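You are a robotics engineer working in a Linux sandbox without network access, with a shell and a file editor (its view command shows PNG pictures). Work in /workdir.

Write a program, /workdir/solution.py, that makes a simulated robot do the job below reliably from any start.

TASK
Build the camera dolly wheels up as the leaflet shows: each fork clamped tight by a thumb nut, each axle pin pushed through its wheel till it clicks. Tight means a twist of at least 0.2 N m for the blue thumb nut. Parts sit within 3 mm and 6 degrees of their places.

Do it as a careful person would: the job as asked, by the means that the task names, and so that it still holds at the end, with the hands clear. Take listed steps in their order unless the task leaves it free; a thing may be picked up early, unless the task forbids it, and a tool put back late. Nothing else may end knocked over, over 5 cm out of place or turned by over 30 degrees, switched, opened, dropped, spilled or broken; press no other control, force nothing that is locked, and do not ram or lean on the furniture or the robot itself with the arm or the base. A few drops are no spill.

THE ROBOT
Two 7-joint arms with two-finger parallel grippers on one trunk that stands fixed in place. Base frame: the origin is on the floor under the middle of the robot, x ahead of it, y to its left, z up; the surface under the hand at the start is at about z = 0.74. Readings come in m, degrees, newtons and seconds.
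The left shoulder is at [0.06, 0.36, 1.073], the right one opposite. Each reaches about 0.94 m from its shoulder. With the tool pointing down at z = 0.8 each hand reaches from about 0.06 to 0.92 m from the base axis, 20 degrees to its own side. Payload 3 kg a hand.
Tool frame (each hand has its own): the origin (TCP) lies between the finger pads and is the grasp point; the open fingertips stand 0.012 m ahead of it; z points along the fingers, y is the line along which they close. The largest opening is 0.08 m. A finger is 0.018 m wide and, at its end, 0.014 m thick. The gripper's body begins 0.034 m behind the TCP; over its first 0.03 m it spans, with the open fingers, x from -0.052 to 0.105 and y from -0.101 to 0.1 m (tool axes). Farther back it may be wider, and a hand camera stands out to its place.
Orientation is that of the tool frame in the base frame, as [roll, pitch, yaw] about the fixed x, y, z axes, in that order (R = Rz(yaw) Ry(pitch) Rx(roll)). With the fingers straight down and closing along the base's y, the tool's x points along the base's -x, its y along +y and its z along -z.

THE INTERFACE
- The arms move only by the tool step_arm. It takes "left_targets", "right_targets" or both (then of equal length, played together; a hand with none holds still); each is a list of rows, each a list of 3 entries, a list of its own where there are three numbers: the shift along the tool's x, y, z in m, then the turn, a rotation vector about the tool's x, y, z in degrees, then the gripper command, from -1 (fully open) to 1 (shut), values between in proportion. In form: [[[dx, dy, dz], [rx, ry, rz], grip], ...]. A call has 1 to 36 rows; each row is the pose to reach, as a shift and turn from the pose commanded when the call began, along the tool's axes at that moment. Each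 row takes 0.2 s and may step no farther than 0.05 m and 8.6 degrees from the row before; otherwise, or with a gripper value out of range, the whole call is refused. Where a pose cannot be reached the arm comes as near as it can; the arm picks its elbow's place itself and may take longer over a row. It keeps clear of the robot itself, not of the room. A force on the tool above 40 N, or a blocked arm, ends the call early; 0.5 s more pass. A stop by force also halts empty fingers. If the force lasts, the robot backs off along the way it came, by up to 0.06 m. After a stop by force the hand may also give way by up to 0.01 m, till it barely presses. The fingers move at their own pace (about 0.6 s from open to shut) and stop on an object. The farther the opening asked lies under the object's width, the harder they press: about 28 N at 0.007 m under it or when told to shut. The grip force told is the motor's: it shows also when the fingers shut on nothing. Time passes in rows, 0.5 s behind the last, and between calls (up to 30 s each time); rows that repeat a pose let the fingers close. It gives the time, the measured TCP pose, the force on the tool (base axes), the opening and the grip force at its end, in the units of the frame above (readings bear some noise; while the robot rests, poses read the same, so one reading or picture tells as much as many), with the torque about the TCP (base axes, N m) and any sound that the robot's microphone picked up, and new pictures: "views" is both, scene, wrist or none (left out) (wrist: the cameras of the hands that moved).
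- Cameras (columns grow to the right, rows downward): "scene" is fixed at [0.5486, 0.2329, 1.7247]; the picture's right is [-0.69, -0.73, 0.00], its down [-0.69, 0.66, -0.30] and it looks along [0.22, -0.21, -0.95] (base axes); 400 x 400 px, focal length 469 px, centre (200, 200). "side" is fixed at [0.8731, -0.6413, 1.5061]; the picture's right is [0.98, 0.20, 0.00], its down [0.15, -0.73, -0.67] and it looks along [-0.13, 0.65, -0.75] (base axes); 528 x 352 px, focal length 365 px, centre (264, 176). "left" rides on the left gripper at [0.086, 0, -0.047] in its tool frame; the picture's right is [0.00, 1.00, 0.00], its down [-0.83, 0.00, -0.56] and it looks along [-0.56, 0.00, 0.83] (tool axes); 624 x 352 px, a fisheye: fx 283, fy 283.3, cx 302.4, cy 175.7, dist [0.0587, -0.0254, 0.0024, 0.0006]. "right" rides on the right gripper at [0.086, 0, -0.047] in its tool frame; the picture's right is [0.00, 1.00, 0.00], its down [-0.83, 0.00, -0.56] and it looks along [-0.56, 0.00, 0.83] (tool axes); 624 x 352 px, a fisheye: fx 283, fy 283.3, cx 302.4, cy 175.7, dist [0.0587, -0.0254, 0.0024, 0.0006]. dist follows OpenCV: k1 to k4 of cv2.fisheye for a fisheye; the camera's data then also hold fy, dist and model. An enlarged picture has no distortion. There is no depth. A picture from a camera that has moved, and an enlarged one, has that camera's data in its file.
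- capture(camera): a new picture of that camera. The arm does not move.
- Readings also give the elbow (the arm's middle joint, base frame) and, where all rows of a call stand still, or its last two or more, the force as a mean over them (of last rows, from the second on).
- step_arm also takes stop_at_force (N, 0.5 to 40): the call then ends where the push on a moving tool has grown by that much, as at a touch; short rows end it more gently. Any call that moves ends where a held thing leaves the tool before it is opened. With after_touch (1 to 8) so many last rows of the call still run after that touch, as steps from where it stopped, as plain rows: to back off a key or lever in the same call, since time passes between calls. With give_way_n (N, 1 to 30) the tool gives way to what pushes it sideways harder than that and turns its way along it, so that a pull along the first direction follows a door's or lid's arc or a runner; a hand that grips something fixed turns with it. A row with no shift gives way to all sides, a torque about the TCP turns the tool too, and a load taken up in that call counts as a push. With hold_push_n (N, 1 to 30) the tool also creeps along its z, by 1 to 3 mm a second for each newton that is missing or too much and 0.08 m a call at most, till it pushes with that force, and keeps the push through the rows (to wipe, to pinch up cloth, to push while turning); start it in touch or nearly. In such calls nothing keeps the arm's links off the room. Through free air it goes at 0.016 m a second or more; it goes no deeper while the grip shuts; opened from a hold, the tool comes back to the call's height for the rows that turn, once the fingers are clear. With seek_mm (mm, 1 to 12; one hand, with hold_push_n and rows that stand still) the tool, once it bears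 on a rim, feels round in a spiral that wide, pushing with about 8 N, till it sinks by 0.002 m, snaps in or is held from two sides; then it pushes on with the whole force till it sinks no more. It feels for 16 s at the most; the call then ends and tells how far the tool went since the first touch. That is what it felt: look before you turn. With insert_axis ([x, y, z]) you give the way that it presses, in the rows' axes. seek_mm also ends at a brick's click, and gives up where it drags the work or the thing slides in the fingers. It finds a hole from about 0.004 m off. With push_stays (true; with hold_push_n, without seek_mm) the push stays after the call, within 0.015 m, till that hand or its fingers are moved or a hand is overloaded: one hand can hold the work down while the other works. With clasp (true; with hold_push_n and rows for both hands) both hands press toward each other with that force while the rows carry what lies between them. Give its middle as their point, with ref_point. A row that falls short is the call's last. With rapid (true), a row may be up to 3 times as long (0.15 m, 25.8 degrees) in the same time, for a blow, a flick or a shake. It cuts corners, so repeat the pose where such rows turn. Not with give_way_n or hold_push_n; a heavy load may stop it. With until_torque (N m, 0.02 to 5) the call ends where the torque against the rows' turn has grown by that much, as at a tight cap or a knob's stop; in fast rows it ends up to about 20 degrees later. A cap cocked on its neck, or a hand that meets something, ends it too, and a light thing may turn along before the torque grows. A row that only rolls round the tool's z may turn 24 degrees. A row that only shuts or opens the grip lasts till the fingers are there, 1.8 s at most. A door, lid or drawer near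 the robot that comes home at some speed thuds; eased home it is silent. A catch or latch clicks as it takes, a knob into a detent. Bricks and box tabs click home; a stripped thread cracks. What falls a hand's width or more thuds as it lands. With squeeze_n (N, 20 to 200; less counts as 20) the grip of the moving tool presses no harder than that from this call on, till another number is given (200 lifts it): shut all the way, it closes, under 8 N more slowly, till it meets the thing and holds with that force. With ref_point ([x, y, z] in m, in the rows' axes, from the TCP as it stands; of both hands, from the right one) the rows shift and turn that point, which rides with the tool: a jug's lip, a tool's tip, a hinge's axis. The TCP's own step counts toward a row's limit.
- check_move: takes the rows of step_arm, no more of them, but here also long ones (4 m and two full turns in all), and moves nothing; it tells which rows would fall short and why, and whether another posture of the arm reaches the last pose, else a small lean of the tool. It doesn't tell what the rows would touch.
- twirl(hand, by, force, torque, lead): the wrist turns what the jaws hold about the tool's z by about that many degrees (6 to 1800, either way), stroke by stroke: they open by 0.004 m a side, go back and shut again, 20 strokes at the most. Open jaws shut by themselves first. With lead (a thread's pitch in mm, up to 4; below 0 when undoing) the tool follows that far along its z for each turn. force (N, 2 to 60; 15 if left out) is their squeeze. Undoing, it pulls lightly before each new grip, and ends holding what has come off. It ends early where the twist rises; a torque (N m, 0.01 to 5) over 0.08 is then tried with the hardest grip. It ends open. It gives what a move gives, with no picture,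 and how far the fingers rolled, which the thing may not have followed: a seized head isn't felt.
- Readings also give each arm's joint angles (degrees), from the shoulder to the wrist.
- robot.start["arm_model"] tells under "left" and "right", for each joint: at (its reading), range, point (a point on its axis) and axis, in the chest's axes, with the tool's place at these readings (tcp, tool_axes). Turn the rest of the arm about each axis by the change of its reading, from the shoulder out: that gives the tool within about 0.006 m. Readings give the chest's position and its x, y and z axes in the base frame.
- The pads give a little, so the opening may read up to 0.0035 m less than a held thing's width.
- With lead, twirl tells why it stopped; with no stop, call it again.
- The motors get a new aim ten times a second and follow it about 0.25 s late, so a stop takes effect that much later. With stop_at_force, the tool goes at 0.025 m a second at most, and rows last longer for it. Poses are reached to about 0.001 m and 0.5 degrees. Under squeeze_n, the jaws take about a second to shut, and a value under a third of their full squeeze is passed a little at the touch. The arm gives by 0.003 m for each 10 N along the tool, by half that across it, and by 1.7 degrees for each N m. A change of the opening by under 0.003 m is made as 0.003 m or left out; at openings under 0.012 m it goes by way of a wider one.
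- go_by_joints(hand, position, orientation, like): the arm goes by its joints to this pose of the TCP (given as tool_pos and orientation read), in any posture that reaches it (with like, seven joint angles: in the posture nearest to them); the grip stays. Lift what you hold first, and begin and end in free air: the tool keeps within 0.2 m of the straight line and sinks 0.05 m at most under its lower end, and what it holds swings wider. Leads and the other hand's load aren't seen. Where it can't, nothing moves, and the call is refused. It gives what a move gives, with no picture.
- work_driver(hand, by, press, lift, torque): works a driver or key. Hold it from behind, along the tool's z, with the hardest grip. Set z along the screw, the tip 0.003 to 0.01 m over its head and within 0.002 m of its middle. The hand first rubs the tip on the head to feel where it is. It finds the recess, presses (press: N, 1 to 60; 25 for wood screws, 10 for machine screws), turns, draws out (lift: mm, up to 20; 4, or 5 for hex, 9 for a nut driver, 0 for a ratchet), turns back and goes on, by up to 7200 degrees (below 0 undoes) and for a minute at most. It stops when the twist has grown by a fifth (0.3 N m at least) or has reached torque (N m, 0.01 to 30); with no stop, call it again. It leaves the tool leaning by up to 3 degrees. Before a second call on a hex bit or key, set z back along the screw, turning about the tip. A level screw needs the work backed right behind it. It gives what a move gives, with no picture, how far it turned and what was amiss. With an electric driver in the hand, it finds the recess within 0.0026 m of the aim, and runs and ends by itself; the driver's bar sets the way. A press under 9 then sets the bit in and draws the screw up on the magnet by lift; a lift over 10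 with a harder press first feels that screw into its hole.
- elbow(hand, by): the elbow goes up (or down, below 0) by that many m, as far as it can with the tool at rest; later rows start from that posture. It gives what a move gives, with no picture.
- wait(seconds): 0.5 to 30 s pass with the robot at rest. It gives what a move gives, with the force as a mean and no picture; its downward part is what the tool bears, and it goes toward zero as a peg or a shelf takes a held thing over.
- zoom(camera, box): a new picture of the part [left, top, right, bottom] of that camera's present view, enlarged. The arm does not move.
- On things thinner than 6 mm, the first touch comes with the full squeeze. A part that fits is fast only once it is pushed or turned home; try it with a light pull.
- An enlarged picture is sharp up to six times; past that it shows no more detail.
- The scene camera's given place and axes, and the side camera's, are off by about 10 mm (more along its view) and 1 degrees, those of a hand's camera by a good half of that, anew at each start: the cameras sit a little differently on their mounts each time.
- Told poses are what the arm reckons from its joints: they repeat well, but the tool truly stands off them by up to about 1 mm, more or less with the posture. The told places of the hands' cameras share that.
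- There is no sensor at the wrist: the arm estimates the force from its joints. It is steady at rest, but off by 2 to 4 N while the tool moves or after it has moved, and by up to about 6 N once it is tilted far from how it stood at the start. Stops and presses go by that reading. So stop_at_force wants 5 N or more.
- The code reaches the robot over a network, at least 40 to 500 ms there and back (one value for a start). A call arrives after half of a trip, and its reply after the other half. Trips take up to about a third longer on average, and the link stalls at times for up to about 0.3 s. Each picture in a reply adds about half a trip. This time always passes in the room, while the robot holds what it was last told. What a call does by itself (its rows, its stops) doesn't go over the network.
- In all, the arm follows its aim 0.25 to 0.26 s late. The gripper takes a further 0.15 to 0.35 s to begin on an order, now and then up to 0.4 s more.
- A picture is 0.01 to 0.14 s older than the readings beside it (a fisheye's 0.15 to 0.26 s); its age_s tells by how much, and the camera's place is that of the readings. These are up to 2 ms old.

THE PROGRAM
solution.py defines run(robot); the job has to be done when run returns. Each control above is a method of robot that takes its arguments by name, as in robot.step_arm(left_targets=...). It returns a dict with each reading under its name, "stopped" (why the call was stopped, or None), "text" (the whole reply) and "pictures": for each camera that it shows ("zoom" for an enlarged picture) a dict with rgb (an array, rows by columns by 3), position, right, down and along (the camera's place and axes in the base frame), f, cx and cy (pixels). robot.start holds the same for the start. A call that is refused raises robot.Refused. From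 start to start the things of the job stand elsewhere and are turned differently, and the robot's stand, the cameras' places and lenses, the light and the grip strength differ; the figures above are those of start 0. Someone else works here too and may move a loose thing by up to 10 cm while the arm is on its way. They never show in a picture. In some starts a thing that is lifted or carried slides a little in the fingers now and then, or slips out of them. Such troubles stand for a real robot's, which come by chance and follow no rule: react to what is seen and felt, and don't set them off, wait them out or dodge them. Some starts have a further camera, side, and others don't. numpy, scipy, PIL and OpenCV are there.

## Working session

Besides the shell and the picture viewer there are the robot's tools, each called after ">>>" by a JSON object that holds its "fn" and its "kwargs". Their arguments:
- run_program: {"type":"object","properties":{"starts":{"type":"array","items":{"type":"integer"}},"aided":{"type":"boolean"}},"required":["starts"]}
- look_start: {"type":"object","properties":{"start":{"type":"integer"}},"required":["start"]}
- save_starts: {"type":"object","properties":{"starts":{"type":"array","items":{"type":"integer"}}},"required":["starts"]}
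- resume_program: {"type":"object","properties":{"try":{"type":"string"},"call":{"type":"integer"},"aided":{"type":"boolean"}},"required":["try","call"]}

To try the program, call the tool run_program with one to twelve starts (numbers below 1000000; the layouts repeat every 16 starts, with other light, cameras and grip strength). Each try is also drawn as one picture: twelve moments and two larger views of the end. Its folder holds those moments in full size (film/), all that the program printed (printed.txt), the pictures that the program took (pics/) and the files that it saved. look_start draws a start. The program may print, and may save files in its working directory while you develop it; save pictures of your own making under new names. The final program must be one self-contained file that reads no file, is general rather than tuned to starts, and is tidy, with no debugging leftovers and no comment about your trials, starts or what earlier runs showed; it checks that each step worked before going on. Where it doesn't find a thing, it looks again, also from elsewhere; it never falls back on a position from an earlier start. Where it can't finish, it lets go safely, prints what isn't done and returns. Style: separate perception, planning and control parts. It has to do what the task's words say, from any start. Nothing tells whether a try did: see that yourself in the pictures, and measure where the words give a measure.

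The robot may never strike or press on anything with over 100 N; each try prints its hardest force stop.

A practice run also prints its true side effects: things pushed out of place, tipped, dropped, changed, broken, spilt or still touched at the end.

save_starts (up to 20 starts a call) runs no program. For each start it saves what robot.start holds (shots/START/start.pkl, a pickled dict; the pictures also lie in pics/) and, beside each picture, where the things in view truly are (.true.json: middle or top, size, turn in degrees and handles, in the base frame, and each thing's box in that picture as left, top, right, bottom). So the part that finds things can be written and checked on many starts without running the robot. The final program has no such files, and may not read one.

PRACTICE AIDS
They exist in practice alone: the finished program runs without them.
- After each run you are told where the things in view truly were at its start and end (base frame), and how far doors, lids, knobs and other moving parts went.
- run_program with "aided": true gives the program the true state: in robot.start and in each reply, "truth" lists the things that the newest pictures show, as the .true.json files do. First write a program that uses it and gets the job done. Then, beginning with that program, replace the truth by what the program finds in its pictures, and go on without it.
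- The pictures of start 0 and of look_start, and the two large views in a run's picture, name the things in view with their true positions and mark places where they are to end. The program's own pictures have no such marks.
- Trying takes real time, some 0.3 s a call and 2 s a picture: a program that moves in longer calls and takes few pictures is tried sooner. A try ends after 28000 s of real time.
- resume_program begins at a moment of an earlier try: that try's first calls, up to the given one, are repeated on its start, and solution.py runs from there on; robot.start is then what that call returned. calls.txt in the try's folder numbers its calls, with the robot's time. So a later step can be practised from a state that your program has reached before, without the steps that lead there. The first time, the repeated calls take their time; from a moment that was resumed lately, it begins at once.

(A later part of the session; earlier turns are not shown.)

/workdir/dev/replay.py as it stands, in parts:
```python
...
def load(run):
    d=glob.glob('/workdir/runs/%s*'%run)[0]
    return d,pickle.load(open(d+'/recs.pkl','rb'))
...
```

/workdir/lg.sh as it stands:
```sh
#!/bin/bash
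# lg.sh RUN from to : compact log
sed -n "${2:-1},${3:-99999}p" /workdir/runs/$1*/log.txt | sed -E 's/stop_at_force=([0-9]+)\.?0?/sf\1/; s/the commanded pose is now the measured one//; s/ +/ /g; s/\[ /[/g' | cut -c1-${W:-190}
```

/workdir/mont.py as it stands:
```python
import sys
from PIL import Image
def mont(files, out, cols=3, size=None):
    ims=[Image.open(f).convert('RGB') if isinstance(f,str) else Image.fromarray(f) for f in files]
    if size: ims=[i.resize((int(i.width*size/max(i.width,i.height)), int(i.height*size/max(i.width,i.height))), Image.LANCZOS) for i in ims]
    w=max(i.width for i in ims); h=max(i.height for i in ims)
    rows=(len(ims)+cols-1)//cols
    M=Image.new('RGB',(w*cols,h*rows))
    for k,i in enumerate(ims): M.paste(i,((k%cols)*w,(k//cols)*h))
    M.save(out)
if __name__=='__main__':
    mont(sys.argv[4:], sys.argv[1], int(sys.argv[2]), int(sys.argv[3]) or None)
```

```bash
cd /workdir; cat dev/replay.py; sed -n 1,200p dev/harness.py; ls shots | head -40; python3 -c "
import json,glob
for f in sorted(glob.glob('shots/*/pics/*scene*.true.json'))[:20]:
    d=json.load(open(f))
    t=d if isinstance(d,list) else d.get('things',d)
    for x in t:
        if 'leaf' in str(x.get('name','')) or 'stand' in str(x.get('name','')): print(f.split('/')[1], x)
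"
```

```text
from pv import *
import glob
def load(run):
    d=glob.glob('/workdir/runs/%s*'%run)[0]
    return d,pickle.load(open(d+'/recs.pkl','rb'))
def view_of(d,r,blockers=True):
    pic=dict(r['lens']); pic['rgb']=np.ascontiguousarray(cv2.imread(d+'/ov/%03d.png'%r['idx'])[...,::-1])
    v=View(pic,r['tool'],inverse(r['tool'])@r['camera'],r['width'])
    if blockers: v.blockers+=[(SHAPES[k],f) for k,f in r['blockers']]
    return v
def shape_of(r):
    if r.get('shape') is None: return SHAPES[r['kind']]
    s=SHAPES['deck'].around((0,0,0),1); s.edges,s.sides=r['shape']; return s
"""Development wrapper: logs calls, fits and overlays of the program in dev/sol.py."""
import sys,time,pickle,os,re,traceback; sys.path.insert(0,'/workdir/dev'); sys.path.insert(0,'/workdir')
import numpy as np, cv2
np.set_printoptions(precision=1,suppress=True,linewidth=200)
def shape_key(S,shape):
    for k,s in S.SHAPES.items():
        if s is shape: return k
    return 'marks' if len(shape.rods) else 'gripper'
def state_of(job):
    b=job.bench
    return dict(deck=b.deck,sites=[(s.parts,s.begun) for s in b.sites],loose=b.loose,racked=b.racked,vanished=b.vanished,failed_poses=b.failed_poses,pulled_pins=b.pulled_pins,
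        mounts=[a.mount for a in job.arms],grips=[a.grip for a in job.arms],active=job.arms.index(job.lookout.active),spots=job.spots)
def restore(job,d):
    b=job.bench; b.deck,b.loose,b.racked,b.vanished,b.failed_poses=(d[k] for k in('deck','loose','racked','vanished','failed_poses'))
    b.pulled_pins=d.get('pulled_pins',[])
    for s,(p,g) in zip(b.sites,d['sites']): s.parts,s.begun=p,g
    for a,m,g in zip(job.arms,d['mounts'],d['grips']): a.mount,a.grip=m,g
    job.lookout.active=job.arms[d['active']]; job.spots=d['spots']
def install(S, robot, n0=0):
    from pv import draw
    log=open('log.txt','w'); st=dict(t=0,n=n0,pic=0,t0=time.time(),depth=0); recs=[]
    def L(*a): print('%6.1f #%d'%(st['t'],st['n']),*a,file=log,flush=True)
    S.L=L; S.st=st
    class R:
        start=robot.start; Refused=robot.Refused
        def __getattr__(s,name):
            f=getattr(robot,name)
            def call(**kw):
                try: r=f(**kw)
                except robot.Refused as e: L('REFUSED',name,e); raise
                st['n']+=1; st['t']=r.get('time_s',st['t'])
                if 'truth' in r: st['truth']=r['truth']
                if name!='zoom':
                    h='left' if 'left_targets' in kw or kw.get('hand')=='left' else 'right'; rows=kw.get(h+'_targets',[])
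                    extra=[l for l in r['text'].split('\n') if not l.startswith(('right_','left_','chest','time_s')) and 'joints allow' not in l and not l.startswith('stopped in row')]
                    stop=re.sub(r'stopped in row (\d+) \(\w+ hand\): the force on the tool changed.*',r'TOUCH\1',r['stopped'] or '')
                    opts=' '.join('%s=%s'%(k,v) for k,v in kw.items() if k not in('views','left_targets','right_targets','hand'))
                    o=r[h+'_orientation']; T=S.pose(rotation=S.Rotation.from_euler('xyz',o,degrees=True).as_matrix())
                    L('   ',('' if name=='step_arm' else name+' ')+h[0],len(rows),opts,np.array(r[h+'_tool_pos'])*1000,'hd%.0f/%.0f'%(S.wrapped(S.heading_of(T)),S.lean_of(T)),'F',np.array(r[h+'_force']),'Tz',r[h+'_wrist_torque'][2],'w%.1f/%.0f'%(r[h+'_width']*1000,r[h+'_grasp_force']),'j7',r[h+'_joint angles'][6],stop,' | '.join(extra))
                return r
            return call
    os.makedirs('ov',exist_ok=True); os.makedirs('states',exist_ok=True)
    look=S.Arm.look
    def look2(s,*a,**k):
        v=look(s,*a,**k); st['pic']+=1; v.idx=st['pic']; v.shared=dict(n=0,im=None); v.width=s.width
        cv2.imwrite('ov/%03d.png'%v.idx,v.rgb[...,::-1]); return v
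    S.Arm.look=look2
    def wrap(name):
        f=getattr(S,name)
        def g(view,what,*a,**k):
            t=time.time(); st['depth']+=1
            try: r=f(view,what,*a,**k)
            finally: st['depth']-=1
            if st['depth']: return r
            kind=what if isinstance(what,str) else shape_key(S,what); shape=S.SHAPES[what] if isinstance(what,str) else what
            if name.startswith('detect'):
                L(name,'p%d'%view.idx,kind,'%.1fs'%(time.time()-t),' '.join('%.2f%s/%d/t%d'%(s,S.middle(kind,x),S.yaw_of(x),S.tilt_of(kind,x)) for s,x in r)); new=[x for s,x in r if s>.4]
            elif name=='along_its_way':
                L(name,'p%d'%view.idx,kind,'%.2f'%r[0],r[1]); new=[S.nudged(a[0],r[1])]
            else:
                L(name,'p%d'%view.idx,kind,'%.2f'%r[0],S.difference(a[0],r[1]),'at',r[1][:3,3],'%.1f'%S.yaw_of(r[1]),'' if kind not in S.COLOUR_SPOTS else 'col%d'%S.shows_colour(view,kind,r[1])); new=[r[1]]
            recs.append(dict(name=name,idx=view.idx,kind=kind,shape=None if kind in S.SHAPES else (shape.edges,shape.sides),args=a,kw=k,result=r,lens={k:v for k,v in view.lens.items() if k!='rgb'},tool=view.tool,camera=view.camera,width=view.width,
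                blockers=[(shape_key(S,sh),fr) for sh,fr in view.blockers[1:]]))
            im=draw(view,[(shape,x) for x in new],base=view.shared['im'],first=view.shared['n']); view.shared['n']+=len(new); view.shared['im']=im
            cv2.imwrite('ov/%03d.jpg'%view.idx,im[...,::-1]); return r
        setattr(S,name,g)
    for n in('detect','detect_stray','relocate','held_pose','along_its_way'): wrap(n)
    sm=S.solve_mount
    def sm2(x):
        r=sm(x); L('mount',np.round(S.difference(S.NOMINAL_MOUNT,r[0]),2).tolist(),'%.2f'%r[2]); return r
    S.solve_mount=sm2
    def show(x):
        if isinstance(x,np.ndarray): return x[:3,3] if x.shape==(4,4) else x
        if isinstance(x,S.Pull): return '%s %s %s'%(x.arm.side,x.site.name,x.shift)
        if isinstance(x,float): return '%.1f'%x
        return getattr(x,'side',getattr(x,'name',x if isinstance(x,(str,int)) else ''))
    def trace(C,name):
        f=getattr(C,name)
        def g(s,*a,**k):
            if name=='advance':
                pickle.dump(state_of(s),open('states/%d.pkl'%st['n'],'wb')); pickle.dump(recs,open('recs.pkl','wb'))
                L('==== advance',[len(x.parts) for x in s.bench.sites],'deck',s.bench.deck[:2,3],'%.1f'%S.yaw_of(s.bench.deck))
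            else: L('==',name,*[show(x) for x in a])
            try: r=f(s,*a,**k)
            except S.Mishap as e:
                if not getattr(e,'told',0): L('!!',name,e); e.told=1
                raise
            if name in('pin_has_entered','calibrate','search'): L('->',name,r)
            return r
        setattr(C,name,g)
    for C in(S.Job,S.Fitter,S.Lookout):
        for n in list(vars(C)):
            if not n.startswith('_') and n not in('use','trying','note_spots','note_deck','locate_site','locate_load_and_site','hover_over','set_down','finish','look_down','strays_near','refind','inspect','take','grab'): trace(C,n)
    def done():
        L('END real %.0fs pics %d'%(time.time()-st['t0'],st['pic'])); pickle.dump(recs,open('recs.pkl','wb'))
    return R(),done
def go(robot,resume=None,patch=None):
    """resume: path of a state file named by its call number."""
    import sol as S
    r,done=install(S,robot,int(os.path.basename(resume)[:-4]) if resume else 0)
    if resume:
        init=S.Job.__init__; lens=pickle.load(open('/workdir/shots/0/start.pkl','rb'))['pictures']
        def init2(s,robot): init(s,robot); restore(s,pickle.load(open(resume,'rb')))
        S.Job.__init__=init2; S.Lookout.survey=lambda s:None
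        pics=robot.start.setdefault('pictures',{})
        for side in('left','right'):
            if side not in pics: pics[side]=lens[side]
    if patch: patch(S)
    try: S.run(r)
    except Exception: S.L(traceback.format_exc()); raise
    finally: done()
0
1
10
11
12
13
14
15
2
3
4
5
6
7
8
9
```

```bash
cd /workdir; W=200 ./lg.sh 040_start66 1050 1150; echo; W=200 ./lg.sh 040_start72 930 945;  W=200 ./lg.sh 040_start72 1025 1165
```

```text
1573.5 #715 r 2 [774.3 -121.9 796.3] hd-172/0 F [-1.1 -1. -0.9] Tz -0.09 w57.4/0 j7 -152.9 
1575.1 #716 r 4 [774.1 -117.8 836. ] hd-172/0 F [-0.1 0.4 -1.1] Tz 0.04 w57.4/0 j7 -153.1 
1576.5 #717 r 2 [784.4 -88.5 843. ] hd-172/0 F [-0.5 0.5 -0.1] Tz -0.03 w57.4/0 j7 -153.4 
1576.5 #718 relocate p85 fork 0.67 [3.7 -0.2 0.1 -0. -0. -0.5] at [765.3 -58.6 748.1] -82.5 
1576.5 #718 along_its_way p85 pin 0.81 [-0. 0. 0.3 -0. -0.1 -0. ]
1576.5 #718 ==== advance [4, 4, 3, 4] deck [699.3 -16.9] 97.5
1576.5 #718 == make_way pin
1576.5 #718 == shift pin 
1576.5 #718 == seize left pin [797.3 264.5 755.5] 
1583.8 #719 r 20 [576.8 -332. 946.4] hd40/0 F [0.1 1.4 0.1] Tz 0.13 w57.4/0 j7 -35.1 
1585.7 #720 r 6 [519.1 -398.9 959.1] hd0/0 F [0.8 -0.2 -1. ] Tz 0.1 w57.4/0 j7 -7.4 
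1588.9 #721 l 12 [798.8 272.9 823.1] hd78/0 F [-0.2 0.5 -0.8] Tz 0.05 w28.3/0 j7 86.4 
1588.9 #722 relocate p86 pin 0.80 [0.1 2.1 0. -0. 0. 2.8] at [795.3 265. 755.5] 81.1 col1
1594.3 #723 l 20 [791.7 275.2 831.1] hd-75/4 F [-0.5 0.3 -1.2] Tz 0.0 w28.3/0 j7 -51.8 
1596.1 #724 l 5 [791.1 274.5 823.6] hd-99/5 F [-0.1 -1.7 -1.7] Tz 0.13 w28.3/0 j7 -74.0 
1596.1 #725 relocate p87 pin 0.94 [-0.1 -0.1 0. 0. 0. -0.8] at [795.4 265. 755.6] 80.3 col1
1597.9 #726 l 2 [793.4 274.2 790.2] hd-100/5 F [0.6 -0.8 -1.3] Tz 0.11 w28.3/0 j7 -74.7 
1600.5 #727 l 9 sf8 [796.6 274.8 762.6] hd-100/5 F [0.9 0.3 0.6] Tz 0.06 w28.3/0 j7 -74.9 
1602.1 #728 l 2 [796.8 274.4 762.4] hd-100/5 F [0. -2.4 1.9] Tz 0.21 w14.8/25 j7 -74.9 
1603.7 #729 l 4 [796.5 274.2 794. ] hd-100/5 F [1. 0.3 -1.3] Tz 0.15 w14.6/25 j7 -75.1 
1603.7 #729 == lay_down left
1609.0 #730 l 20 [773.6 410.9 814.1] hd30/0 F [0.3 -0.8 -0.9] Tz 0.13 w14.6/25 j7 31.8 
1610.4 #731 l 3 [773.8 410.8 779. ] hd30/0 F [-0.6 -1.6 -1.1] Tz 0.21 w14.6/25 j7 32.3 
1613.3 #732 l 9 sf8 [775.1 410.8 754.6] hd30/0 F [-0.1 1. -0.1] Tz 0.1 w14.6/25 j7 31.9 TOUCH9 
1614.8 #733 l 2 [775. 410.7 754.6] hd30/0 F [-0.3 0.9 -0.5] Tz 0.1 w24.7/0 j7 31.9 
1616.4 #734 l 4 [774.9 410.6 794.2] hd30/0 F [0.1 -1.4 -1.7] Tz 0.0 w24.7/0 j7 31.6 
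1616.4 #734 ==== advance [4, 4, 3, 4] deck [699.3 -16.9] 97.5
1616.4 #734 == search pin 
1620.5 #735 l 16 [762.8 437.8 900.3] hd-65/5 F [0.7 -0.6 -0.3] Tz 0.14 w79.4/0 j7 -56.2 
1620.5 #736 detect_stray p88 pin 5.9s 0.63[789. 425. 755.5]/-148/t0 0.69[791.2 420.6 748.6]/-150/t0 0.43[776.4 428.8 773.8]/-117/t44
1630.3 #737 l 14 [754.7 399.3 897. ] hd30/0 F [-0.4 2.5 -0.3] Tz 0.08 w79.4/0 j7 32.9 
1630.3 #738 detect_stray p89 pin 6.5s 0.74[788.4 417.5 755.5]/-150/t0 0.71[790.3 418.7 752. ]/-150/t0 0.66[775.5 410.2 772.6]/-153/t80
1630.3 #738 -> search True
1630.3 #738 ==== advance [4, 4, 3, 4] deck [699.3 -16.9] 97.5
1630.3 #738 == mount left pin [780.5 413.1 755.5] far left
1630.3 #738 == seize left pin [780.5 413.1 755.5] 
1639.6 #739 l 4 [772.9 409. 824.3] hd29/0 F [-0.2 -0.4 -1.1] Tz 0.08 w27.9/0 j7 31.6 
1639.6 #740 relocate p90 pin 0.73 [1.7 -0.3 -0. 0. 0. 0.1] at [778.9 412.5 755.5] -150.6 col1
1641.4 #741 l 2 [770.9 407.6 789.6] hd29/0 F [-0.4 0.2 -1.3] Tz -0.01 w27.9/0 j7 31.6 
1643.8 #742 l 8 sf8 [771.4 408.2 762.3] hd29/0 F [-0.4 -0.4 0.6] Tz 0.06 w27.9/0 j7 31.9 
1645.5 #743 l 2 [772.9 408.8 767.6] hd29/1 F [-0.6 -0.2 8.1] Tz -0.01 w0.0/19 j7 31.9 
1645.5 #743 !! seize the fingers missed a pin
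1645.5 #743 == free_hand
1646.9 #744 l 3 [771.1 408. 791.9] hd29/0 F [-0.5 0.4 0. ] Tz 0.01 w0.0/19 j7 31.7 
1646.9 #744 == find_deck
1651.9 #745 l 20 [748.4 81.1 946.4] hd-111/7 F [0.1 0.4 -0.3] Tz 0.07 w80.0/0 j7 -72.2 
1653.5 #746 l 4 [744.9 26.6 965.6] hd-135/8 F [-0.7 0.3 -1.7] Tz 0.08 w80.0/0 j7 -90.9 
1653.5 #747 detect p91 deck 6.9s 0.30[697.6 -18. 748. ]/98/t0 0.16[717.5 -132. 748. ]/100/t0
1653.5 #747 relocate p91 marks 0.57 [-0.8 1.7 0.1 0. -0. 0.4] at [697.7 -17.9 740.1] 97.9 
1653.5 #747 relocate p91 marks 0.56 [0.1 -0. 0. -0. 0. -0.8] at [697.7 -17.9 740. ] 98.2 
1653.5 #747 relocate p91 marks 0.12 [-22.2 -2.3 0. -0. 0. 3.1] at [723.7 -153.4 740. ] 103.3 
1653.5 #747 ==== advance [4, 4, 3, 4] deck [697.7 -17.9] 97.9
1653.5 #747 == mount left pin [778.9 412.5 755.5] far left
1653.5 #747 == seize left pin [778.9 412.5 755.5] 
1669.8 #748 l 20 [769.1 389.6 838.5] hd22/0 F [-0.3 -0.7 -0.6] Tz 0.06 w28.3/0 j7 26.0 
1671.2 #749 l 3 [769.9 409. 824.8] hd30/0 F [0. -0.5 -0.6] Tz 0.17 w28.3/0 j7 31.5 
1671.2 #750 relocate p92 pin 0.73 [0.5 0.4 -0. -0. 0. -0.6] at [778.7 412. 755.4] -151.2 col1
1673.0 #751 l 2 [771. 407.3 789.2] hd29/0 F [-0.3 -1. -0.6] Tz 0.1 w28.3/0 j7 32.3 
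1675.4 #752 l 8 sf8 [771.2 407.4 761.8] hd29/0 F [-0.1 -0.2 1.4] Tz 0.11 w28.3/0 j7 32.1 
1677.0 #753 l 2 [772. 407.2 767.7] hd29/0 F [0.1 -2.8 9.6] Tz 0.04 w0.0/17 j7 32.0 
1677.0 #753 !! seize the fingers missed a pin
1677.0 #753 == free_hand
1678.4 #754 l 3 [770.6 407.2 792.1] hd29/0 F [0.8 -0.2 -2.2] Tz 0.01 w0.0/17 j7 31.8 
1678.4 #754 == find_deck
1682.5 #755 l 16 [574.5 40.4 933.2] hd-25/12 F [-0.4 -0.4 -0.6] Tz 0.09 w80.0/0 j7 21.0 
1682.5 #756 detect p93 deck 10.4s 0.29[698.6 -17.3 748.1]/96/t0 0.12[747. -179.1 748. ]/103/t0
1682.5 #756 relocate p93 marks 0.49 [-0.3 -0.4 0.2 -0.1 0. 0.2] at [698.2 -18.2 740.2] 98.1 
1682.5 #756 relocate p93 marks 0.42 [-0.5 -0.2 0. -0. 0. 0.6] at [698.8 -17.8 740. ] 97.5 
1682.5 #756 relocate p93 marks 0.13 [-23.3 2.7 0. -0. 0. 8.9] at [750. -202.4 740. ] 112.9 
1682.5 #756 ==== advance [4, 4, 3, 4] deck [698.2 -18.2] 98.1
1682.5 #756 == mount left pin [778.7 412. 755.4] far left
1682.5 #756 == seize left pin [778.7 412. 755.4] 
1701.3 #757 l 15 [770.4 408.8 824.5] hd29/0 F [-0.5 0.6 -0.1] Tz 0.15 w28.5/0 j7 31.4 
1701.3 #758 relocate p94 pin 0.71 [-0.4 2.8 -0. 0. -0. -1.3] at [780.4 409.7 755.4] -152.5 col1
1703.6 #759 l 2 [772.1 404.9 789.8] hd27/0 F [-1.2 0.3 -0.2] Tz 0.05 w28.5/0 j7 30.5 
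1706.0 #760 l 8 sf8 [772.4 405.2 762.3] hd28/0 F [0.2 0.3 -2.2] Tz 0.12 w28.5/0 j7 30.3 
1707.7 #761 l 2 [774.2 406.1 768. ] hd27/0 F [-1.5 -0.3 8.6] Tz 0.09 w0.0/17 j7 30.2 
1707.7 #761 !! seize the fingers missed a pin
1707.7 #761 == free_hand
1709.0 #762 l 3 [772.8 405.8 791.6] hd28/0 F [0.6 -0.4 -0.9] Tz 0.12 w0.0/17 j7 29.9 
1709.0 #762 == find_deck
1713.4 #763 l 17 [643.2 -18.9 969. ] hd-0/10 F [0.9 -0.4 -0.8] Tz 0.01 w80.0/0 j7 38.6 
1713.4 #764 detect p95 deck 6.5s 0.37[699.4 -18. 748. ]/97/t0 0.15[831.3 11. 748. ]/95/t0
1713.4 #764 relocate p95 marks 0.55 [-0.1 -0.4 0.2 -0. 0. -0.1] at [698.6 -18.2 740.2] 98.0 
1713.4 #764 relocate p95 marks 0.55 [-0. 0.9 0.2 -0. 0. 0.4] at [698.5 -18.1 740.2] 97.8 
1713.4 #764 relocate p95 marks 0.28 [-11. 14.9 0.1 -0. 0. 2.3] at [817.5 -1.5 740.1] 98.2 
1713.4 #764 ==== advance [4, 4, 3, 4] deck [698.6 -18.2] 98.0
1713.4 #764 == mount left pin [780.4 409.7 755.4] far left
1713.4 #764 == seize left pin [780.4 409.7 755.4] 
1728.9 #765 l 16 [771.7 407. 823.7] hd28/0 F [0.1 -1.3 -0.7] Tz 0.1 w28.3/0 j7 30.5 
1728.9 #766 relocate p96 pin 0.58 [0.8 4.5 -0. -0. -0. 0.3] at [781.8 405.3 755.4] -152.3 col1
1728.9 #766 relocate p96 pin 0.93 [-4.1 4.6 -5.5 -0. -0.1 -0.3] at [786.2 407.5 749.9] -152.8 col1
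1731.8 #767 l 3 [777.6 402.7 783.8] hd27/0 F [0.9 -0.6 -1.1] Tz 0.16 w28.3/0 j7 30.6 
1734.2 #768 l 8 sf8 [778.7 404.1 757.1] hd27/0 F [-1.1 -0.9 -0.3] Tz 0.13 w28.3/0 j7 30.3 
1735.8 #769 l 2 [778.7 404.1 757.1] hd27/1 F [-1.2 -1.3 -0.2] Tz 0.1 w14.4/25 j7 30.3 
1737.3 #770 l 4 [778.1 403.9 788.8] hd27/1 F [1.3 -0.8 -0.3] Tz 0.07 w14.4/25 j7 30.1 
1737.3 #770 == place_pin left far left
1737.3 #770 == bring left far left
1741.5 #771 l 17 [745.9 82.1 834.7] hd-82/0 F [-1.4 0.1 -1.7] Tz 0.03 w14.4/25 j7 -44.5 
1741.5 #772 held_pose p97 pin 0.91 [-0. 0.1 -1.3 0. 0.3 -0.4] at [747. 73.9 826.2] 97.9 col1
1741.5 #772 relocate p97 fork 0.78 [1.1 0.6 0. -0. 0. 1.1] at [750.3 40.6 748. ] 99.1 

1596.9 #631 r 2 [743.7 -142.9 803. ] hd-0/0 F [2.4 -0.7 0.3] Tz 0.18 w27.7/0 j7 13.4 
1598.6 #632 r 4 [743.8 -143. 842.6] hd-0/0 F [0.6 2. 1.1] Tz 0.05 w27.7/0 j7 13.7 
1598.6 #632 == finish_wheel right far right
1599.9 #633 r 2 [727.9 -123.2 842.8] hd-0/0 F [1.1 -0.3 0.3] Tz 0.13 w27.7/0 j7 15.8 
1599.9 #634 relocate p87 fork 0.63 [-1.2 0.2 -0. 0. -0. 0.4] at [743.9 -87.3 748. ] -89.7 
1599.9 #634 along_its_way p87 wheel 0.84 [-0. -0.1 -0.6 0. -0.2 -0.3]
1599.9 #634 ==== advance [3, 3, 3, 3] deck [683.7 -37.5] 90.3
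1599.9 #634 == mount right pin [725.5 -288.1 755.5] near right
1599.9 #634 == seize right pin [725.5 -288.1 755.5] 
1605.0 #635 r 13 [725.7 -297.3 823.9] hd89/0 F [2.1 -1.1 0.6] Tz 0.21 w27.7/0 j7 -78.6 
1605.0 #636 relocate p88 pin 0.76 [1. 3.2 0. 0. -0. -0.1] at [728.6 -289.2 755.5] -91.5 col1
1605.0 #636 !! seize a pin cannot be grasped as it lies
1605.0 #636 == free_hand
1607.8 #637 r 3 [725.4 -297.3 854.9] hd89/0 F [0.4 -1.2 -1.3] Tz 0.02 w27.7/0 j7 -78.8 
1607.8 #637 == find_deck
1611.3 #638 r 13 [631.2 -41.7 970.7] hd0/10 F [2.1 0.3 0.3] Tz 0.08 w80.0/0 j7 26.0 
1732.9 #690 ==== advance [4, 3, 4, 3] deck [685.9 -30. ] 89.0
1732.9 #690 == make_way pin
1732.9 #690 == shift pin 
1732.9 #690 == seize right pin [766.7 -289. 755.5] 
1741.1 #691 l 20 [564.1 336. 949.1] hd-32/0 F [0.4 0.3 0.7] Tz -0.1 w57.4/0 j7 -30.0 
1743.0 #692 l 5 [519.8 399.5 960.2] hd0/0 F [1.2 0.3 0.9] Tz -0.07 w57.4/0 j7 -3.9 
1746.7 #693 r 14 [759.1 -297.7 826.7] hd87/8 F [-0.1 -0.8 -1.1] Tz 0.06 w28.3/0 j7 -77.7 
1746.7 #694 relocate p100 pin 0.77 [1.7 4. 0. 0. -0. 1.5] at [770.6 -290.9 755.5] -91.5 col1
1749.4 #695 r 3 [768.1 -299.5 790.4] hd88/2 F [0.5 0.5 0.6] Tz -0.05 w28.3/0 j7 -80.3 
1752.1 #696 r 9 sf8 [770.7 -300.7 761.7] hd88/2 F [0.6 0.7 0.7] Tz 0.18 w28.3/0 j7 -80.3 
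1753.8 #697 r 2 [770.7 -300.6 761.7] hd88/2 F [0.6 0.7 0.6] Tz 0.19 w14.6/26 j7 -80.3 
1755.5 #698 r 4 [770.2 -299.7 793.6] hd88/2 F [1.3 0.4 -0.4] Tz 0.12 w14.6/26 j7 -80.2 
1755.5 #698 == lay_down right
1761.0 #699 r 20 [744.2 -411. 778.9] hd-30/0 F [1.7 -0.2 0.6] Tz 0.04 w14.6/26 j7 14.8 
1762.0 #700 r 1 [744.1 -410.9 779.2] hd-30/0 F [1.8 -0.2 0.9] Tz 0.04 w14.6/26 j7 14.8 
1764.7 #701 r 9 sf8 [744.2 -410.4 753.9] hd-30/0 F [0.7 0.4 1.5] Tz 0.25 w14.6/26 j7 14.5 TOUCH9 
1766.4 #702 r 2 [744.2 -410.4 753.9] hd-30/0 F [0.6 0.4 0.9] Tz 0.24 w24.7/0 j7 14.5 
1768.1 #703 r 4 [744.1 -410.7 793.5] hd-30/0 F [0.4 1.8 -0.6] Tz 0.03 w24.7/0 j7 15.1 
1768.1 #703 ==== advance [4, 3, 4, 3] deck [685.9 -30. ] 89.0
1768.1 #703 == search pin 
1772.2 #704 r 16 [734.5 -437.6 902.7] hd65/5 F [-0.4 -0.7 -0.9] Tz -0.03 w80.0/0 j7 -68.3 
1772.2 #705 detect_stray p101 pin 7.7s 0.58[758.1 -422.9 755.5]/152/t0 0.55[725.3 -280.5 755.5]/-91/t0 0.67[759.9 -418.9 747.1]/150/t2 0.56[724. -298.2 766.8]/-93/t16 0.50[726. -276.9 752.1]/-91/t0 0.
1784.1 #706 r 14 [722.5 -401. 898.9] hd-30/0 F [1.5 -1. 0.4] Tz 0.03 w80.0/0 j7 18.9 
1784.1 #707 detect_stray p102 pin 4.9s 0.70[726.4 -280.3 755.5]/-90/t0 0.39[758.2 -414.5 755.5]/157/t0 0.55[730.6 -397.6 790.1]/165/t48 0.36[759. -414.8 754.2]/158/t0
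1784.1 #707 -> search True
1784.1 #707 ==== advance [4, 3, 4, 3] deck [685.9 -30. ] 89.0
1784.1 #707 == make_way pin
1784.1 #707 == shift pin 
1784.1 #707 == seize right pin [728.6 -289.2 755.5] 
1794.0 #708 r 10 [729.2 -298.1 823.9] hd-92/0 F [1.3 -0.2 1.4] Tz -0.04 w28.1/0 j7 82.8 
1794.0 #709 relocate p103 pin 0.80 [-0.5 -0.5 -0. 0. 0. 0.1] at [728.2 -288.7 755.5] -91.4 col1
1796.3 #710 r 2 [727.5 -297.9 789.1] hd-92/0 F [0.3 0.9 0.5] Tz -0.12 w28.1/0 j7 82.1 
1798.8 #711 r 8 sf8 [728.1 -297.5 762.5] hd-91/0 F [0.4 0.1 2. ] Tz 0.05 w28.1/0 j7 81.2 
1800.5 #712 r 2 [728. -297.6 762.3] hd-91/0 F [0.4 0.1 2.1] Tz 0.04 w14.6/26 j7 81.2 
1802.2 #713 r 4 [727.8 -297.6 794.2] hd-91/0 F [0.4 1.8 0.6] Tz -0.02 w14.6/26 j7 81.8 
1802.2 #713 == lay_down right
1806.5 #714 r 14 [625.5 -308.7 779.6] hd-30/0 F [0.2 0.2 0.6] Tz 0.12 w14.6/26 j7 24.6 
1809.2 #715 r 9 sf8 [625.3 -308.9 754. ] hd-30/0 F [0.9 -0.4 0.9] Tz -0.07 w14.6/26 j7 23.4 TOUCH9 
1810.9 #716 r 2 [625.3 -308.9 754. ] hd-30/0 F [1. -0.3 0.7] Tz -0.07 w24.7/0 j7 23.4 
1812.6 #717 r 4 [625.4 -309.5 793.8] hd-30/0 F [0.7 1.7 0.2] Tz -0.09 w24.7/0 j7 24.7 
1812.6 #717 ==== advance [4, 3, 4, 3] deck [685.9 -30. ] 89.0
1812.6 #717 == search pin 
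1817.5 #718 r 20 [639.5 -320.2 893.4] hd112/7 F [0. 0.4 1. ] Tz 0.03 w80.0/0 j7 -96.3 
1819.2 #719 r 4 [641.9 -321.8 903.7] hd135/8 F [0.4 0.7 -0.5] Tz -0.21 w80.0/0 j7 -118.7 
1819.2 #720 detect_stray p104 pin 2.6s 0.69[612.4 -303.5 755.5]/-29/t0 0.42[643.4 -321.7 755.5]/148/t0 0.72[611.3 -302.4 752. ]/-29/t2 0.40[629.6 -315.7 781.1]/35/t84
1826.8 #721 r 17 [548.7 -334.4 887.6] hd25/12 F [2. -1.1 0.8] Tz -0.05 w80.0/0 j7 -34.7 
1826.8 #722 detect_stray p105 pin 5.1s 0.60[602.4 -302.4 755.5]/-29/t0 0.47[750.1 -414.6 755.5]/150/t0 0.63[605.8 -302. 753. ]/-25/t4 0.59[757.8 -415.1 750.7]/151/t0 0.35[722.5 -409.7 769.2]/17/t47 0.
1826.8 #722 -> search True
1826.8 #722 ==== advance [4, 3, 4, 3] deck [685.9 -30. ] 89.0
1826.8 #722 == mount right pin [619.2 -306.8 752.3] near right
1826.8 #722 == seize right pin [619.2 -306.8 752.3] 
1837.4 #723 r 19 [624.7 -310. 820.3] hd151/2 F [0.4 0.5 -0.9] Tz 0.12 w28.3/0 j7 -135.5 
1837.4 #724 relocate p106 pin 0.73 [-0.8 1.2 -3.1 0. 1.3 0.4] at [619.1 -305.4 749.2] -28.9 col1
1839.6 #725 r 3 [626.7 -309.9 783.5] hd151/1 F [1.9 -0.7 -0.1] Tz -0.21 w28.3/0 j7 -135.6 
1842.1 #726 r 8 sf8 [626.8 -309.5 756.8] hd151/1 F [0.9 -0.7 1. ] Tz 0.14 w28.3/0 j7 -134.6 
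1843.8 #727 r 2 [626.7 -309.6 755.7] hd151/1 F [1. -0.7 1.2] Tz 0.17 w14.6/26 j7 -134.6 
1845.5 #728 r 4 [626.9 -309.4 788.5] hd151/1 F [0.5 0.6 0.7] Tz -0.08 w14.6/26 j7 -135.5 
1845.5 #728 == place_pin right near right
1845.5 #728 == bring right near right
1848.8 #729 r 11 [624.7 -122.6 834.1] hd89/0 F [0.3 -0.6 0. ] Tz 0.08 w14.6/26 j7 -63.6 
1848.8 #730 held_pose p107 pin 0.82 [0. -0.1 -1.2 0. 0.3 0.6] at [624.7 -113.9 826.4] -90.3 col1
1848.8 #730 relocate p107 fork 0.75 [-0.2 -1.9 0. 0. 0. 3. ] at [623.1 -78.8 748. ] -88.0 
1852.3 #731 r 7 [627.2 -204. 787.7] hd91/0 F [1.1 0.1 1. ] Tz 0.03 w14.6/26 j7 -73.0 
1853.5 #732 r 2 [626.5 -195.8 788.1] hd92/0 F [1.8 -0.7 1.1] Tz 0.05 w14.6/26 j7 -72.6 
1856.0 #733 r 8 sf15 [626.6 -174.8 787.6] hd91/1 F [-2.2 -8.6 2.2] Tz 0.15 w14.6/26 j7 -70.2 
1856.0 #733 == pin_has_entered right near right
1856.0 #734 along_its_way p108 hole 0.52 [-2.2 -0. -0. 0. 0.1 -0. ]
1856.0 #734 -> pin_has_entered True
1858.6 #735 r 2 [626.6 -174.7 787.6] hd92/0 F [1.6 -0.3 0.1] Tz 0.04 w24.7/0 j7 -70.2 
1860.3 #736 r 4 [627.2 -170.7 827.2] hd92/1 F [1.4 0.7 -0.2] Tz -0.1 w24.7/0 j7 -70.1 
1860.3 #736 == finish_pin right near right
1863.8 #737 r 13 [639.8 -113.7 842.9] hd-178/0 F [1. 1. 1.] Tz -0.02 w24.7/0 j7 -146.4 
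1863.8 #738 relocate p109 fork 0.57 [-5. 0.6 0. 0. -0. 0.4] at [623.6 -73.7 748. ] -87.6 
1863.8 #738 along_its_way p109 pin 0.70 [23.3 0. -0.2 0. 0.4 0.2]
1863.8 #738 == squeeze_pin right near right 23.3
1867.5 #739 r 2 [639.8 -113.8 843. ] hd-178/0 F [1.1 1. 1. ] Tz -0.02 w79.6/0 j7 -146.3 
1869.0 #740 r 3 [626.6 -149.7 821.2] hd-178/0 F [0.1 1.5 -0.3] Tz 0.08 w79.6/0 j7 -149.4 
1871.5 #741 r 8 sf8 [626.8 -149.2 795.8] hd-177/0 F [0. 0.3 2.6] Tz 0.14 w79.6/0 j7 -148.7 
1879.0 #742 r 9 [626.1 -140.2 796.3] hd-177/0 F [1.9 -7.4 1. ] Tz -0.21 w47.3/26 j7 -147.4 heard: snap
1880.3 #743 r 2 [626.1 -140.1 796.3] hd-177/0 F [2.2 -7.5 1.1] Tz -0.15 w47.3/25 j7 -147.5 
1882.2 #744 r 2 [626.1 -140.1 796.3] hd-177/0 F [2.1 -2. 0.7] Tz -0.05 w57.4/0 j7 -147.4 
1883.9 #745 r 4 [626.5 -137. 836. ] hd-177/0 F [1.3 0.1 -0.2] Tz -0.03 w57.4/0 j7 -148.6 
1885.2 #746 r 2 [639.8 -108.2 843.5] hd-177/0 F [1.7 0.3 0.3] Tz -0.08 w57.4/0 j7 -147.1 
1885.2 #747 relocate p110 fork 0.65 [2.7 -0.5 0. 0. -0. 0. ] at [623.2 -76.5 748. ] -87.6 
1885.2 #747 along_its_way p110 pin 0.73 [0. -0.3 0.3 -0. -0.2 -0.2]
1885.2 #747 ==== advance [4, 4, 4, 3] deck [681. -24.] 92.4
1885.2 #747 == make_way pin
1885.2 #747 == shift pin 
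1885.2 #747 == seize right pin [724.9 -396.1 796.9] 
1894.0 #748 r 20 [712.1 -331.6 858. ] hd31/12 F [1.5 2.1 1.2] Tz 0.03 w28.3/0 j7 -28.4 
1896.3 #749 r 7 [734.4 -398.9 863.3] hd-15/15 F [2. 0.5 1.3] Tz -0.06 w28.3/0 j7 2.8 
1896.3 #750 relocate p111 pin 0.62 [-8. 4.8 1.6 6.8 -1.2 4. ] at [730.1 -402.4 792.1] 171.5 col1
1899.6 #751 r 3 [731.5 -402.6 826.1] hd-8/15 F [1.1 -0.5 0.2] Tz -0.02 w28.3/0 j7 -2.8 
1902.2 #752 r 9 sf8 [724.2 -401.3 798.7] hd-9/15 F [2.2 0.1 1.6] Tz 0.47 w28.3/0 j7 -2.3 
1903.9 #753 r 2 [724.3 -401.4 798.8] hd-9/15 F [2.1 0.1 1.7] Tz 0.47 w0.0/18 j7 -2.3 
1903.9 #753 !! seize the fingers missed a pin
1903.9 #753 == free_hand
1905.4 #754 r 3 [731.9 -402.8 828. ] hd-9/15 F [1.2 -0.5 0. ] Tz -0.04 w0.0/19 j7 -1.9 
1905.4 #754 == find_deck
1909.1 #755 r 14 [626.9 -27.8 970.6] hd0/10 F [0.5 0.6 -0.6] Tz 0.07 w79.6/0 j7 24.6 
1909.1 #756 detect p112 deck 5.1s 0.27[684.5 -24.7 748. ]/91/t0 0.17[910. 52.7 748. ]/88/t0
1909.1 #756 relocate p112 marks 0.41 [-0.3 -4.3 -0.2 -0. -0. -2.1] at [685.3 -24.1 739.8] 90.3 
1909.1 #756 relocate p112 marks 0.41 [-0. -0.3 -0.1 0. -0. -0.6] at [684.8 -24.7 739.9] 91.3 
1909.1 #756 relocate p112 marks 0.09 [2.4 -5.7 -0. 0. -0. 3.3] at [915.8 54.9 740. ] 91.5 
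1909.1 #756 ==== advance [4, 4, 4, 3] deck [684.8 -24.7] 91.3
1909.1 #756 == make_way pin
1909.1 #756 == shift pin 
1909.1 #756 == seize right pin [730.1 -402.4 792.1] 
1925.1 #757 r 20 [715.8 -368.6 871.5] hd156/1 F [0.2 1.4 0.9] Tz 0.01 w27.6/0 j7 -152.6 
1926.6 #758 r 3 [724.1 -402.4 861.6] hd171/0 F [1.6 1.5 1. ] Tz 0.22 w27.6/0 j7 -169.8 
1926.6 #759 relocate p113 pin 0.29 [2.6 -9.5 -4.6 11.2 4.3 8. ] at [725.8 -392.5 790.6] -176.0 col0
1926.6 #759 !! seize a pin is no longer where it was
1926.6 #759 == free_hand
1926.6 #759 == find_deck
1931.5 #760 r 15 [657.7 -92.2 965.7] hd65/5 F [0.3 -0.9 -0.2] Tz -0.07 w80.0/0 j7 -38.4 
1931.5 #761 detect p114 deck 6.2s 0.34[683.8 -25.6 747.9]/90/t0
1931.5 #761 relocate p114 marks 0.45 [-0.6 0.7 -0. 0. -0. -0.4] at [684.1 -25.3 740. ] 90.9 
1931.5 #761 relocate p114 marks 0.46 [0.1 -0.1 -0.3 0. -0. -0.2] at [683.9 -25.5 739.7] 90.8 
1931.5 #761 ==== advance [4, 4, 4, 3] deck [683.9 -25.5] 90.8
1931.5 #761 == search pin 
1944.1 #762 r 14 [678.8 -350.5 899.9] hd-30/0 F [-0.2 1.2 0.5] Tz -0.16 w80.0/0 j7 23.3 
1944.1 #763 detect_stray p115 pin 2.1s 0.68[755.9 -413.4 755.5]/151/t0 0.39[724. -396.2 755.5]/-28/t0 0.74[757.9 -415. 751.9]/151/t2 0.52[717.1 -389.2 783.4]/137/t52 0.36[695.2 -372.9 817.5]/-26/t49 0
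1951.7 #764 r 20 [770.7 -424.4 903.9] hd127/7 F [-0.9 0.2 -0.1] Tz -0.07 w80.0/0 j7 -124.9 
1953.0 #765 r 2 [775.1 -428.1 904. ] hd135/8 F [0.5 0.7 -0.3] Tz 0.05 w80.0/0 j7 -132.6 
1953.0 #766 detect_stray p116 pin 2.8s 0.54[762.6 -422.2 755.5]/151/t0 0.60[760.6 -420.5 750.3]/151/t5 0.38[775.1 -428.3 772.3]/160/t43
1953.0 #766 -> search True
1953.0 #766 ==== advance [4, 4, 4, 3] deck [683.9 -25.5] 90.8
1953.0 #766 == mount right pin [750. -410.7 752.3] far right
1953.0 #766 == seize right pin [750. -410.7 752.3] 
1961.5 #767 r 20 [746.1 -408.8 834. ] hd-21/2 F [1.8 1. 1.9] Tz -0.01 w27.6/0 j7 6.4 
1962.9 #768 r 3 [744.7 -407.6 821.2] hd-29/2 F [2.1 0. 1.7] Tz 0.03 w27.6/0 j7 13.0 
1962.9 #769 relocate p117 pin 0.92 [-3.8 2.6 -3.3 0. 1.5 0.2] at [752. -414.7 748.8] 151.4 col1
1965.7 #770 r 3 [744.1 -410.4 782.9] hd-29/1 F [0.8 0.4 0.6] Tz 0.12 w27.6/0 j7 12.5 
1968.2 #771 r 8 sf8 [744.5 -410.1 755.2] hd-29/1 F [1. 0.3 2.4] Tz 0.0 w27.6/0 j7 11.8 
1969.9 #772 r 2 [744.5 -410.1 755.3] hd-29/1 F [1.1 0.3 2.5] Tz -0.01 w14.6/26 j7 11.8 
1971.6 #773 r 4 [744.5 -410. 787.5] hd-29/1 F [1.4 -0.4 -3. ] Tz -0.16 w14.6/26 j7 12.3 
1971.6 #773 == place_pin right far right
1971.6 #773 == bring right far right
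1976.1 #774 r 18 [745.8 -118.8 833.7] hd90/0 F [1.9 -1. -1.2] Tz -0.04 w14.6/26 j7 -68.4 
1976.1 #775 held_pose p118 pin 0.83 [0. -0.2 -1.1 -0. 0.5 0.8] at [745.6 -110. 826.2] -89.0 col1
1976.1 #775 relocate p118 fork 0.65 [2.1 0.6 0. 0. 0. -1. ] at [745.2 -76.8 748. ] -90.2 
```

```bash
cd /workdir; for s in 68 69 72 74; do echo "== $s"; grep -n "#[0-9]* detect p[0-9]* \(pin\|nut\)" runs/040_start$s/log.txt | cut -c1-170; done; sed -n 1,60p dev/pv.py
```

```text
== 68
90:  96.1 #31 detect p1 nut 0.6s 0.80[625.9 228.7 750. ]/0/t0 0.78[643.7 291.8 750. ]/0/t0
91:  96.1 #31 detect p2 nut 0.7s 
92:  96.1 #31 detect p8 nut 0.3s 0.77[ 708.7 -395.3  750. ]/0/t0 0.65[ 705.  -301.9  750. ]/0/t0
93:  96.1 #31 detect p9 nut 0.1s 
98:  96.1 #31 detect p1 pin 1.5s 0.74[744.4 203.8 755.5]/102/t0 0.68[785.2 213.2 755.5]/102/t0
99:  96.1 #31 detect p2 pin 1.2s 0.54[789.5 214.3 755.5]/103/t0 0.52[748.9 202.6 755.5]/102/t0 0.32[ 964.1 -118.4  755.5]/-14/t0
100:  96.1 #31 detect p8 pin 0.8s 0.63[ 768.5 -326.   755.5]/-89/t0 0.36[ 814.2 -327.4  755.5]/-104/t0
101:  96.1 #31 detect p9 pin 0.7s 
== 69
90:  99.7 #31 detect p1 nut 0.4s 0.55[609.7 237.3 750. ]/0/t0 0.49[658.2 264.3 750. ]/0/t0
91:  99.7 #31 detect p2 nut 0.0s 
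92:  99.7 #31 detect p8 nut 0.6s 0.82[ 721.1 -399.7  750. ]/0/t0 0.81[ 671.9 -303.4  750. ]/0/t0
93:  99.7 #31 detect p9 nut 0.0s 
98:  99.7 #31 detect p1 pin 4.0s 0.51[777.4 250.2 755.5]/63/t0 0.26[841.1 245.5 755.5]/167/t0
99:  99.7 #31 detect p2 pin 0.0s 
100:  99.7 #31 detect p8 pin 4.5s 0.66[ 794.4 -269.8  755.5]/-50/t0 0.65[ 761.7 -295.9  755.5]/-50/t0
101:  99.7 #31 detect p9 pin 3.8s 0.82[ 794.5 -269.6  755.5]/-51/t0
== 72
110: 142.2 #45 detect p1 nut 0.1s 0.62[614.9 250.8 750. ]/0/t0 0.58[663.3 267.8 750. ]/0/t0
111: 142.2 #45 detect p2 nut 0.0s 
112: 142.2 #45 detect p8 nut 0.1s 0.66[ 752.8 -193.9  750. ]/0/t0 0.49[ 622.4 -296.4  750. ]/0/t0
113: 142.2 #45 detect p9 nut 0.1s 0.52[ 757.1 -192.7  750. ]/0/t0
114: 142.2 #45 detect p15 nut 0.1s 0.71[ 749.8 -194.4  750. ]/0/t0 0.61[ 618.9 -296.8  750. ]/0/t0
115: 142.2 #45 detect p16 nut 0.1s 0.63[ 754.9 -193.2  750. ]/0/t0
122: 142.2 #45 detect p1 pin 0.9s 0.62[791.4 276.4 755.5]/59/t0 0.41[758.3 297.4 755.5]/66/t0
123: 142.2 #45 detect p2 pin 0.0s 
124: 142.2 #45 detect p8 pin 0.8s 0.51[ 770.2 -282.5  755.5]/-92/t0 0.42[ 728.3 -282.3  755.5]/-92/t0
125: 142.2 #45 detect p9 pin 0.7s 
126: 142.2 #45 detect p15 pin 1.2s 0.53[ 767.2 -280.   755.5]/-92/t0 0.53[ 725.7 -279.1  755.5]/-91/t0
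127: 142.2 #45 detect p16 pin 1.1s 0.33[ 772.  -282.6  755.5]/-92/t0 0.33[ 730.1 -282.6  755.5]/-93/t0
== 74
90:  91.9 #31 detect p1 nut 0.7s 0.87[795.9 317.  750. ]/0/t0 0.37[715. 230. 750.]/0/t0
91:  91.9 #31 detect p2 nut 2.1s 0.24[ 726.9 -118.4  750. ]/0/t0 0.19[ 701.2 -166.3  750. ]/0/t0 0.09[ 722.8 -152.5  750. ]/0/t0
92:  91.9 #31 detect p8 nut 1.4s 0.69[ 639.8 -366.4  750. ]/0/t0 0.62[ 658.4 -309.8  750. ]/0/t0
93:  91.9 #31 detect p9 nut 0.4s 
98:  91.9 #31 detect p1 pin 3.7s 0.54[799.9 196.9 755.5]/75/t0 0.53[839.8 186.4 755.5]/74/t0
99:  91.9 #31 detect p2 pin 4.6s 0.77[801.8 196.  755.5]/77/t0 0.67[842.3 185.5 755.5]/76/t0 0.48[811.6 230.6 755.5]/-108/t0 0.39[851.3 220.3 755.5]/-105/t0
100:  91.9 #31 detect p8 pin 3.8s 0.63[ 788.9 -320.3  755.5]/-102/t0 0.62[ 748.2 -312.8  755.5]/-98/t0
101:  91.9 #31 detect p9 pin 0.0s 
import sys,pickle,importlib; sys.path.insert(0,'/workdir'); sys.path.insert(0,'/workdir/dev')
import numpy as np, cv2
import sol as S
from sol import *
from mont import mont
np.set_printoptions(precision=1 if 'harness' in sys.modules else 2,suppress=True,linewidth=170)
def toolof(read,h):
    return pose(np.array(read[h+'_tool_pos'])*1000,rotation=Rotation.from_euler('xyz',read[h+'_orientation'],degrees=True).as_matrix())
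def views(run,mount,idx=None):
    L=pickle.load(open('/workdir/runs/%s/log.pkl'%run,'rb'))
    return [View(e['pic'],toolof(e['read'],e['cam']),mount,e['read'][e['cam']+'_width']*1000) for k,e in enumerate(L) if idx is None or k in idx]
def draw(view,items,up=1,base=None,first=0):
    im=np.ascontiguousarray(view.rgb.copy() if base is None else base)
    if up>1: im=cv2.resize(im,None,fx=up,fy=up,interpolation=cv2.INTER_CUBIC)
    for k,(shape,frame) in enumerate(items,first):
        _,px,n=view.outline(shape,frame)
        for p,m in zip(px,n):
            p=(p+0.5)*up-0.5; t=np.array([-m[1],m[0]])*3
            cv2.line(im,tuple(np.rint((p-t)*16).astype(int)),tuple(np.rint((p+t)*16).astype(int)),[(255,0,255),(0,255,255),(255,255,0)][k%3],1,cv2.LINE_AA,4)
    return im
M0=nudged(NOMINAL_MOUNT,np.array([7.3,3.4,-3.3,.11,-.26,-.34]))
```

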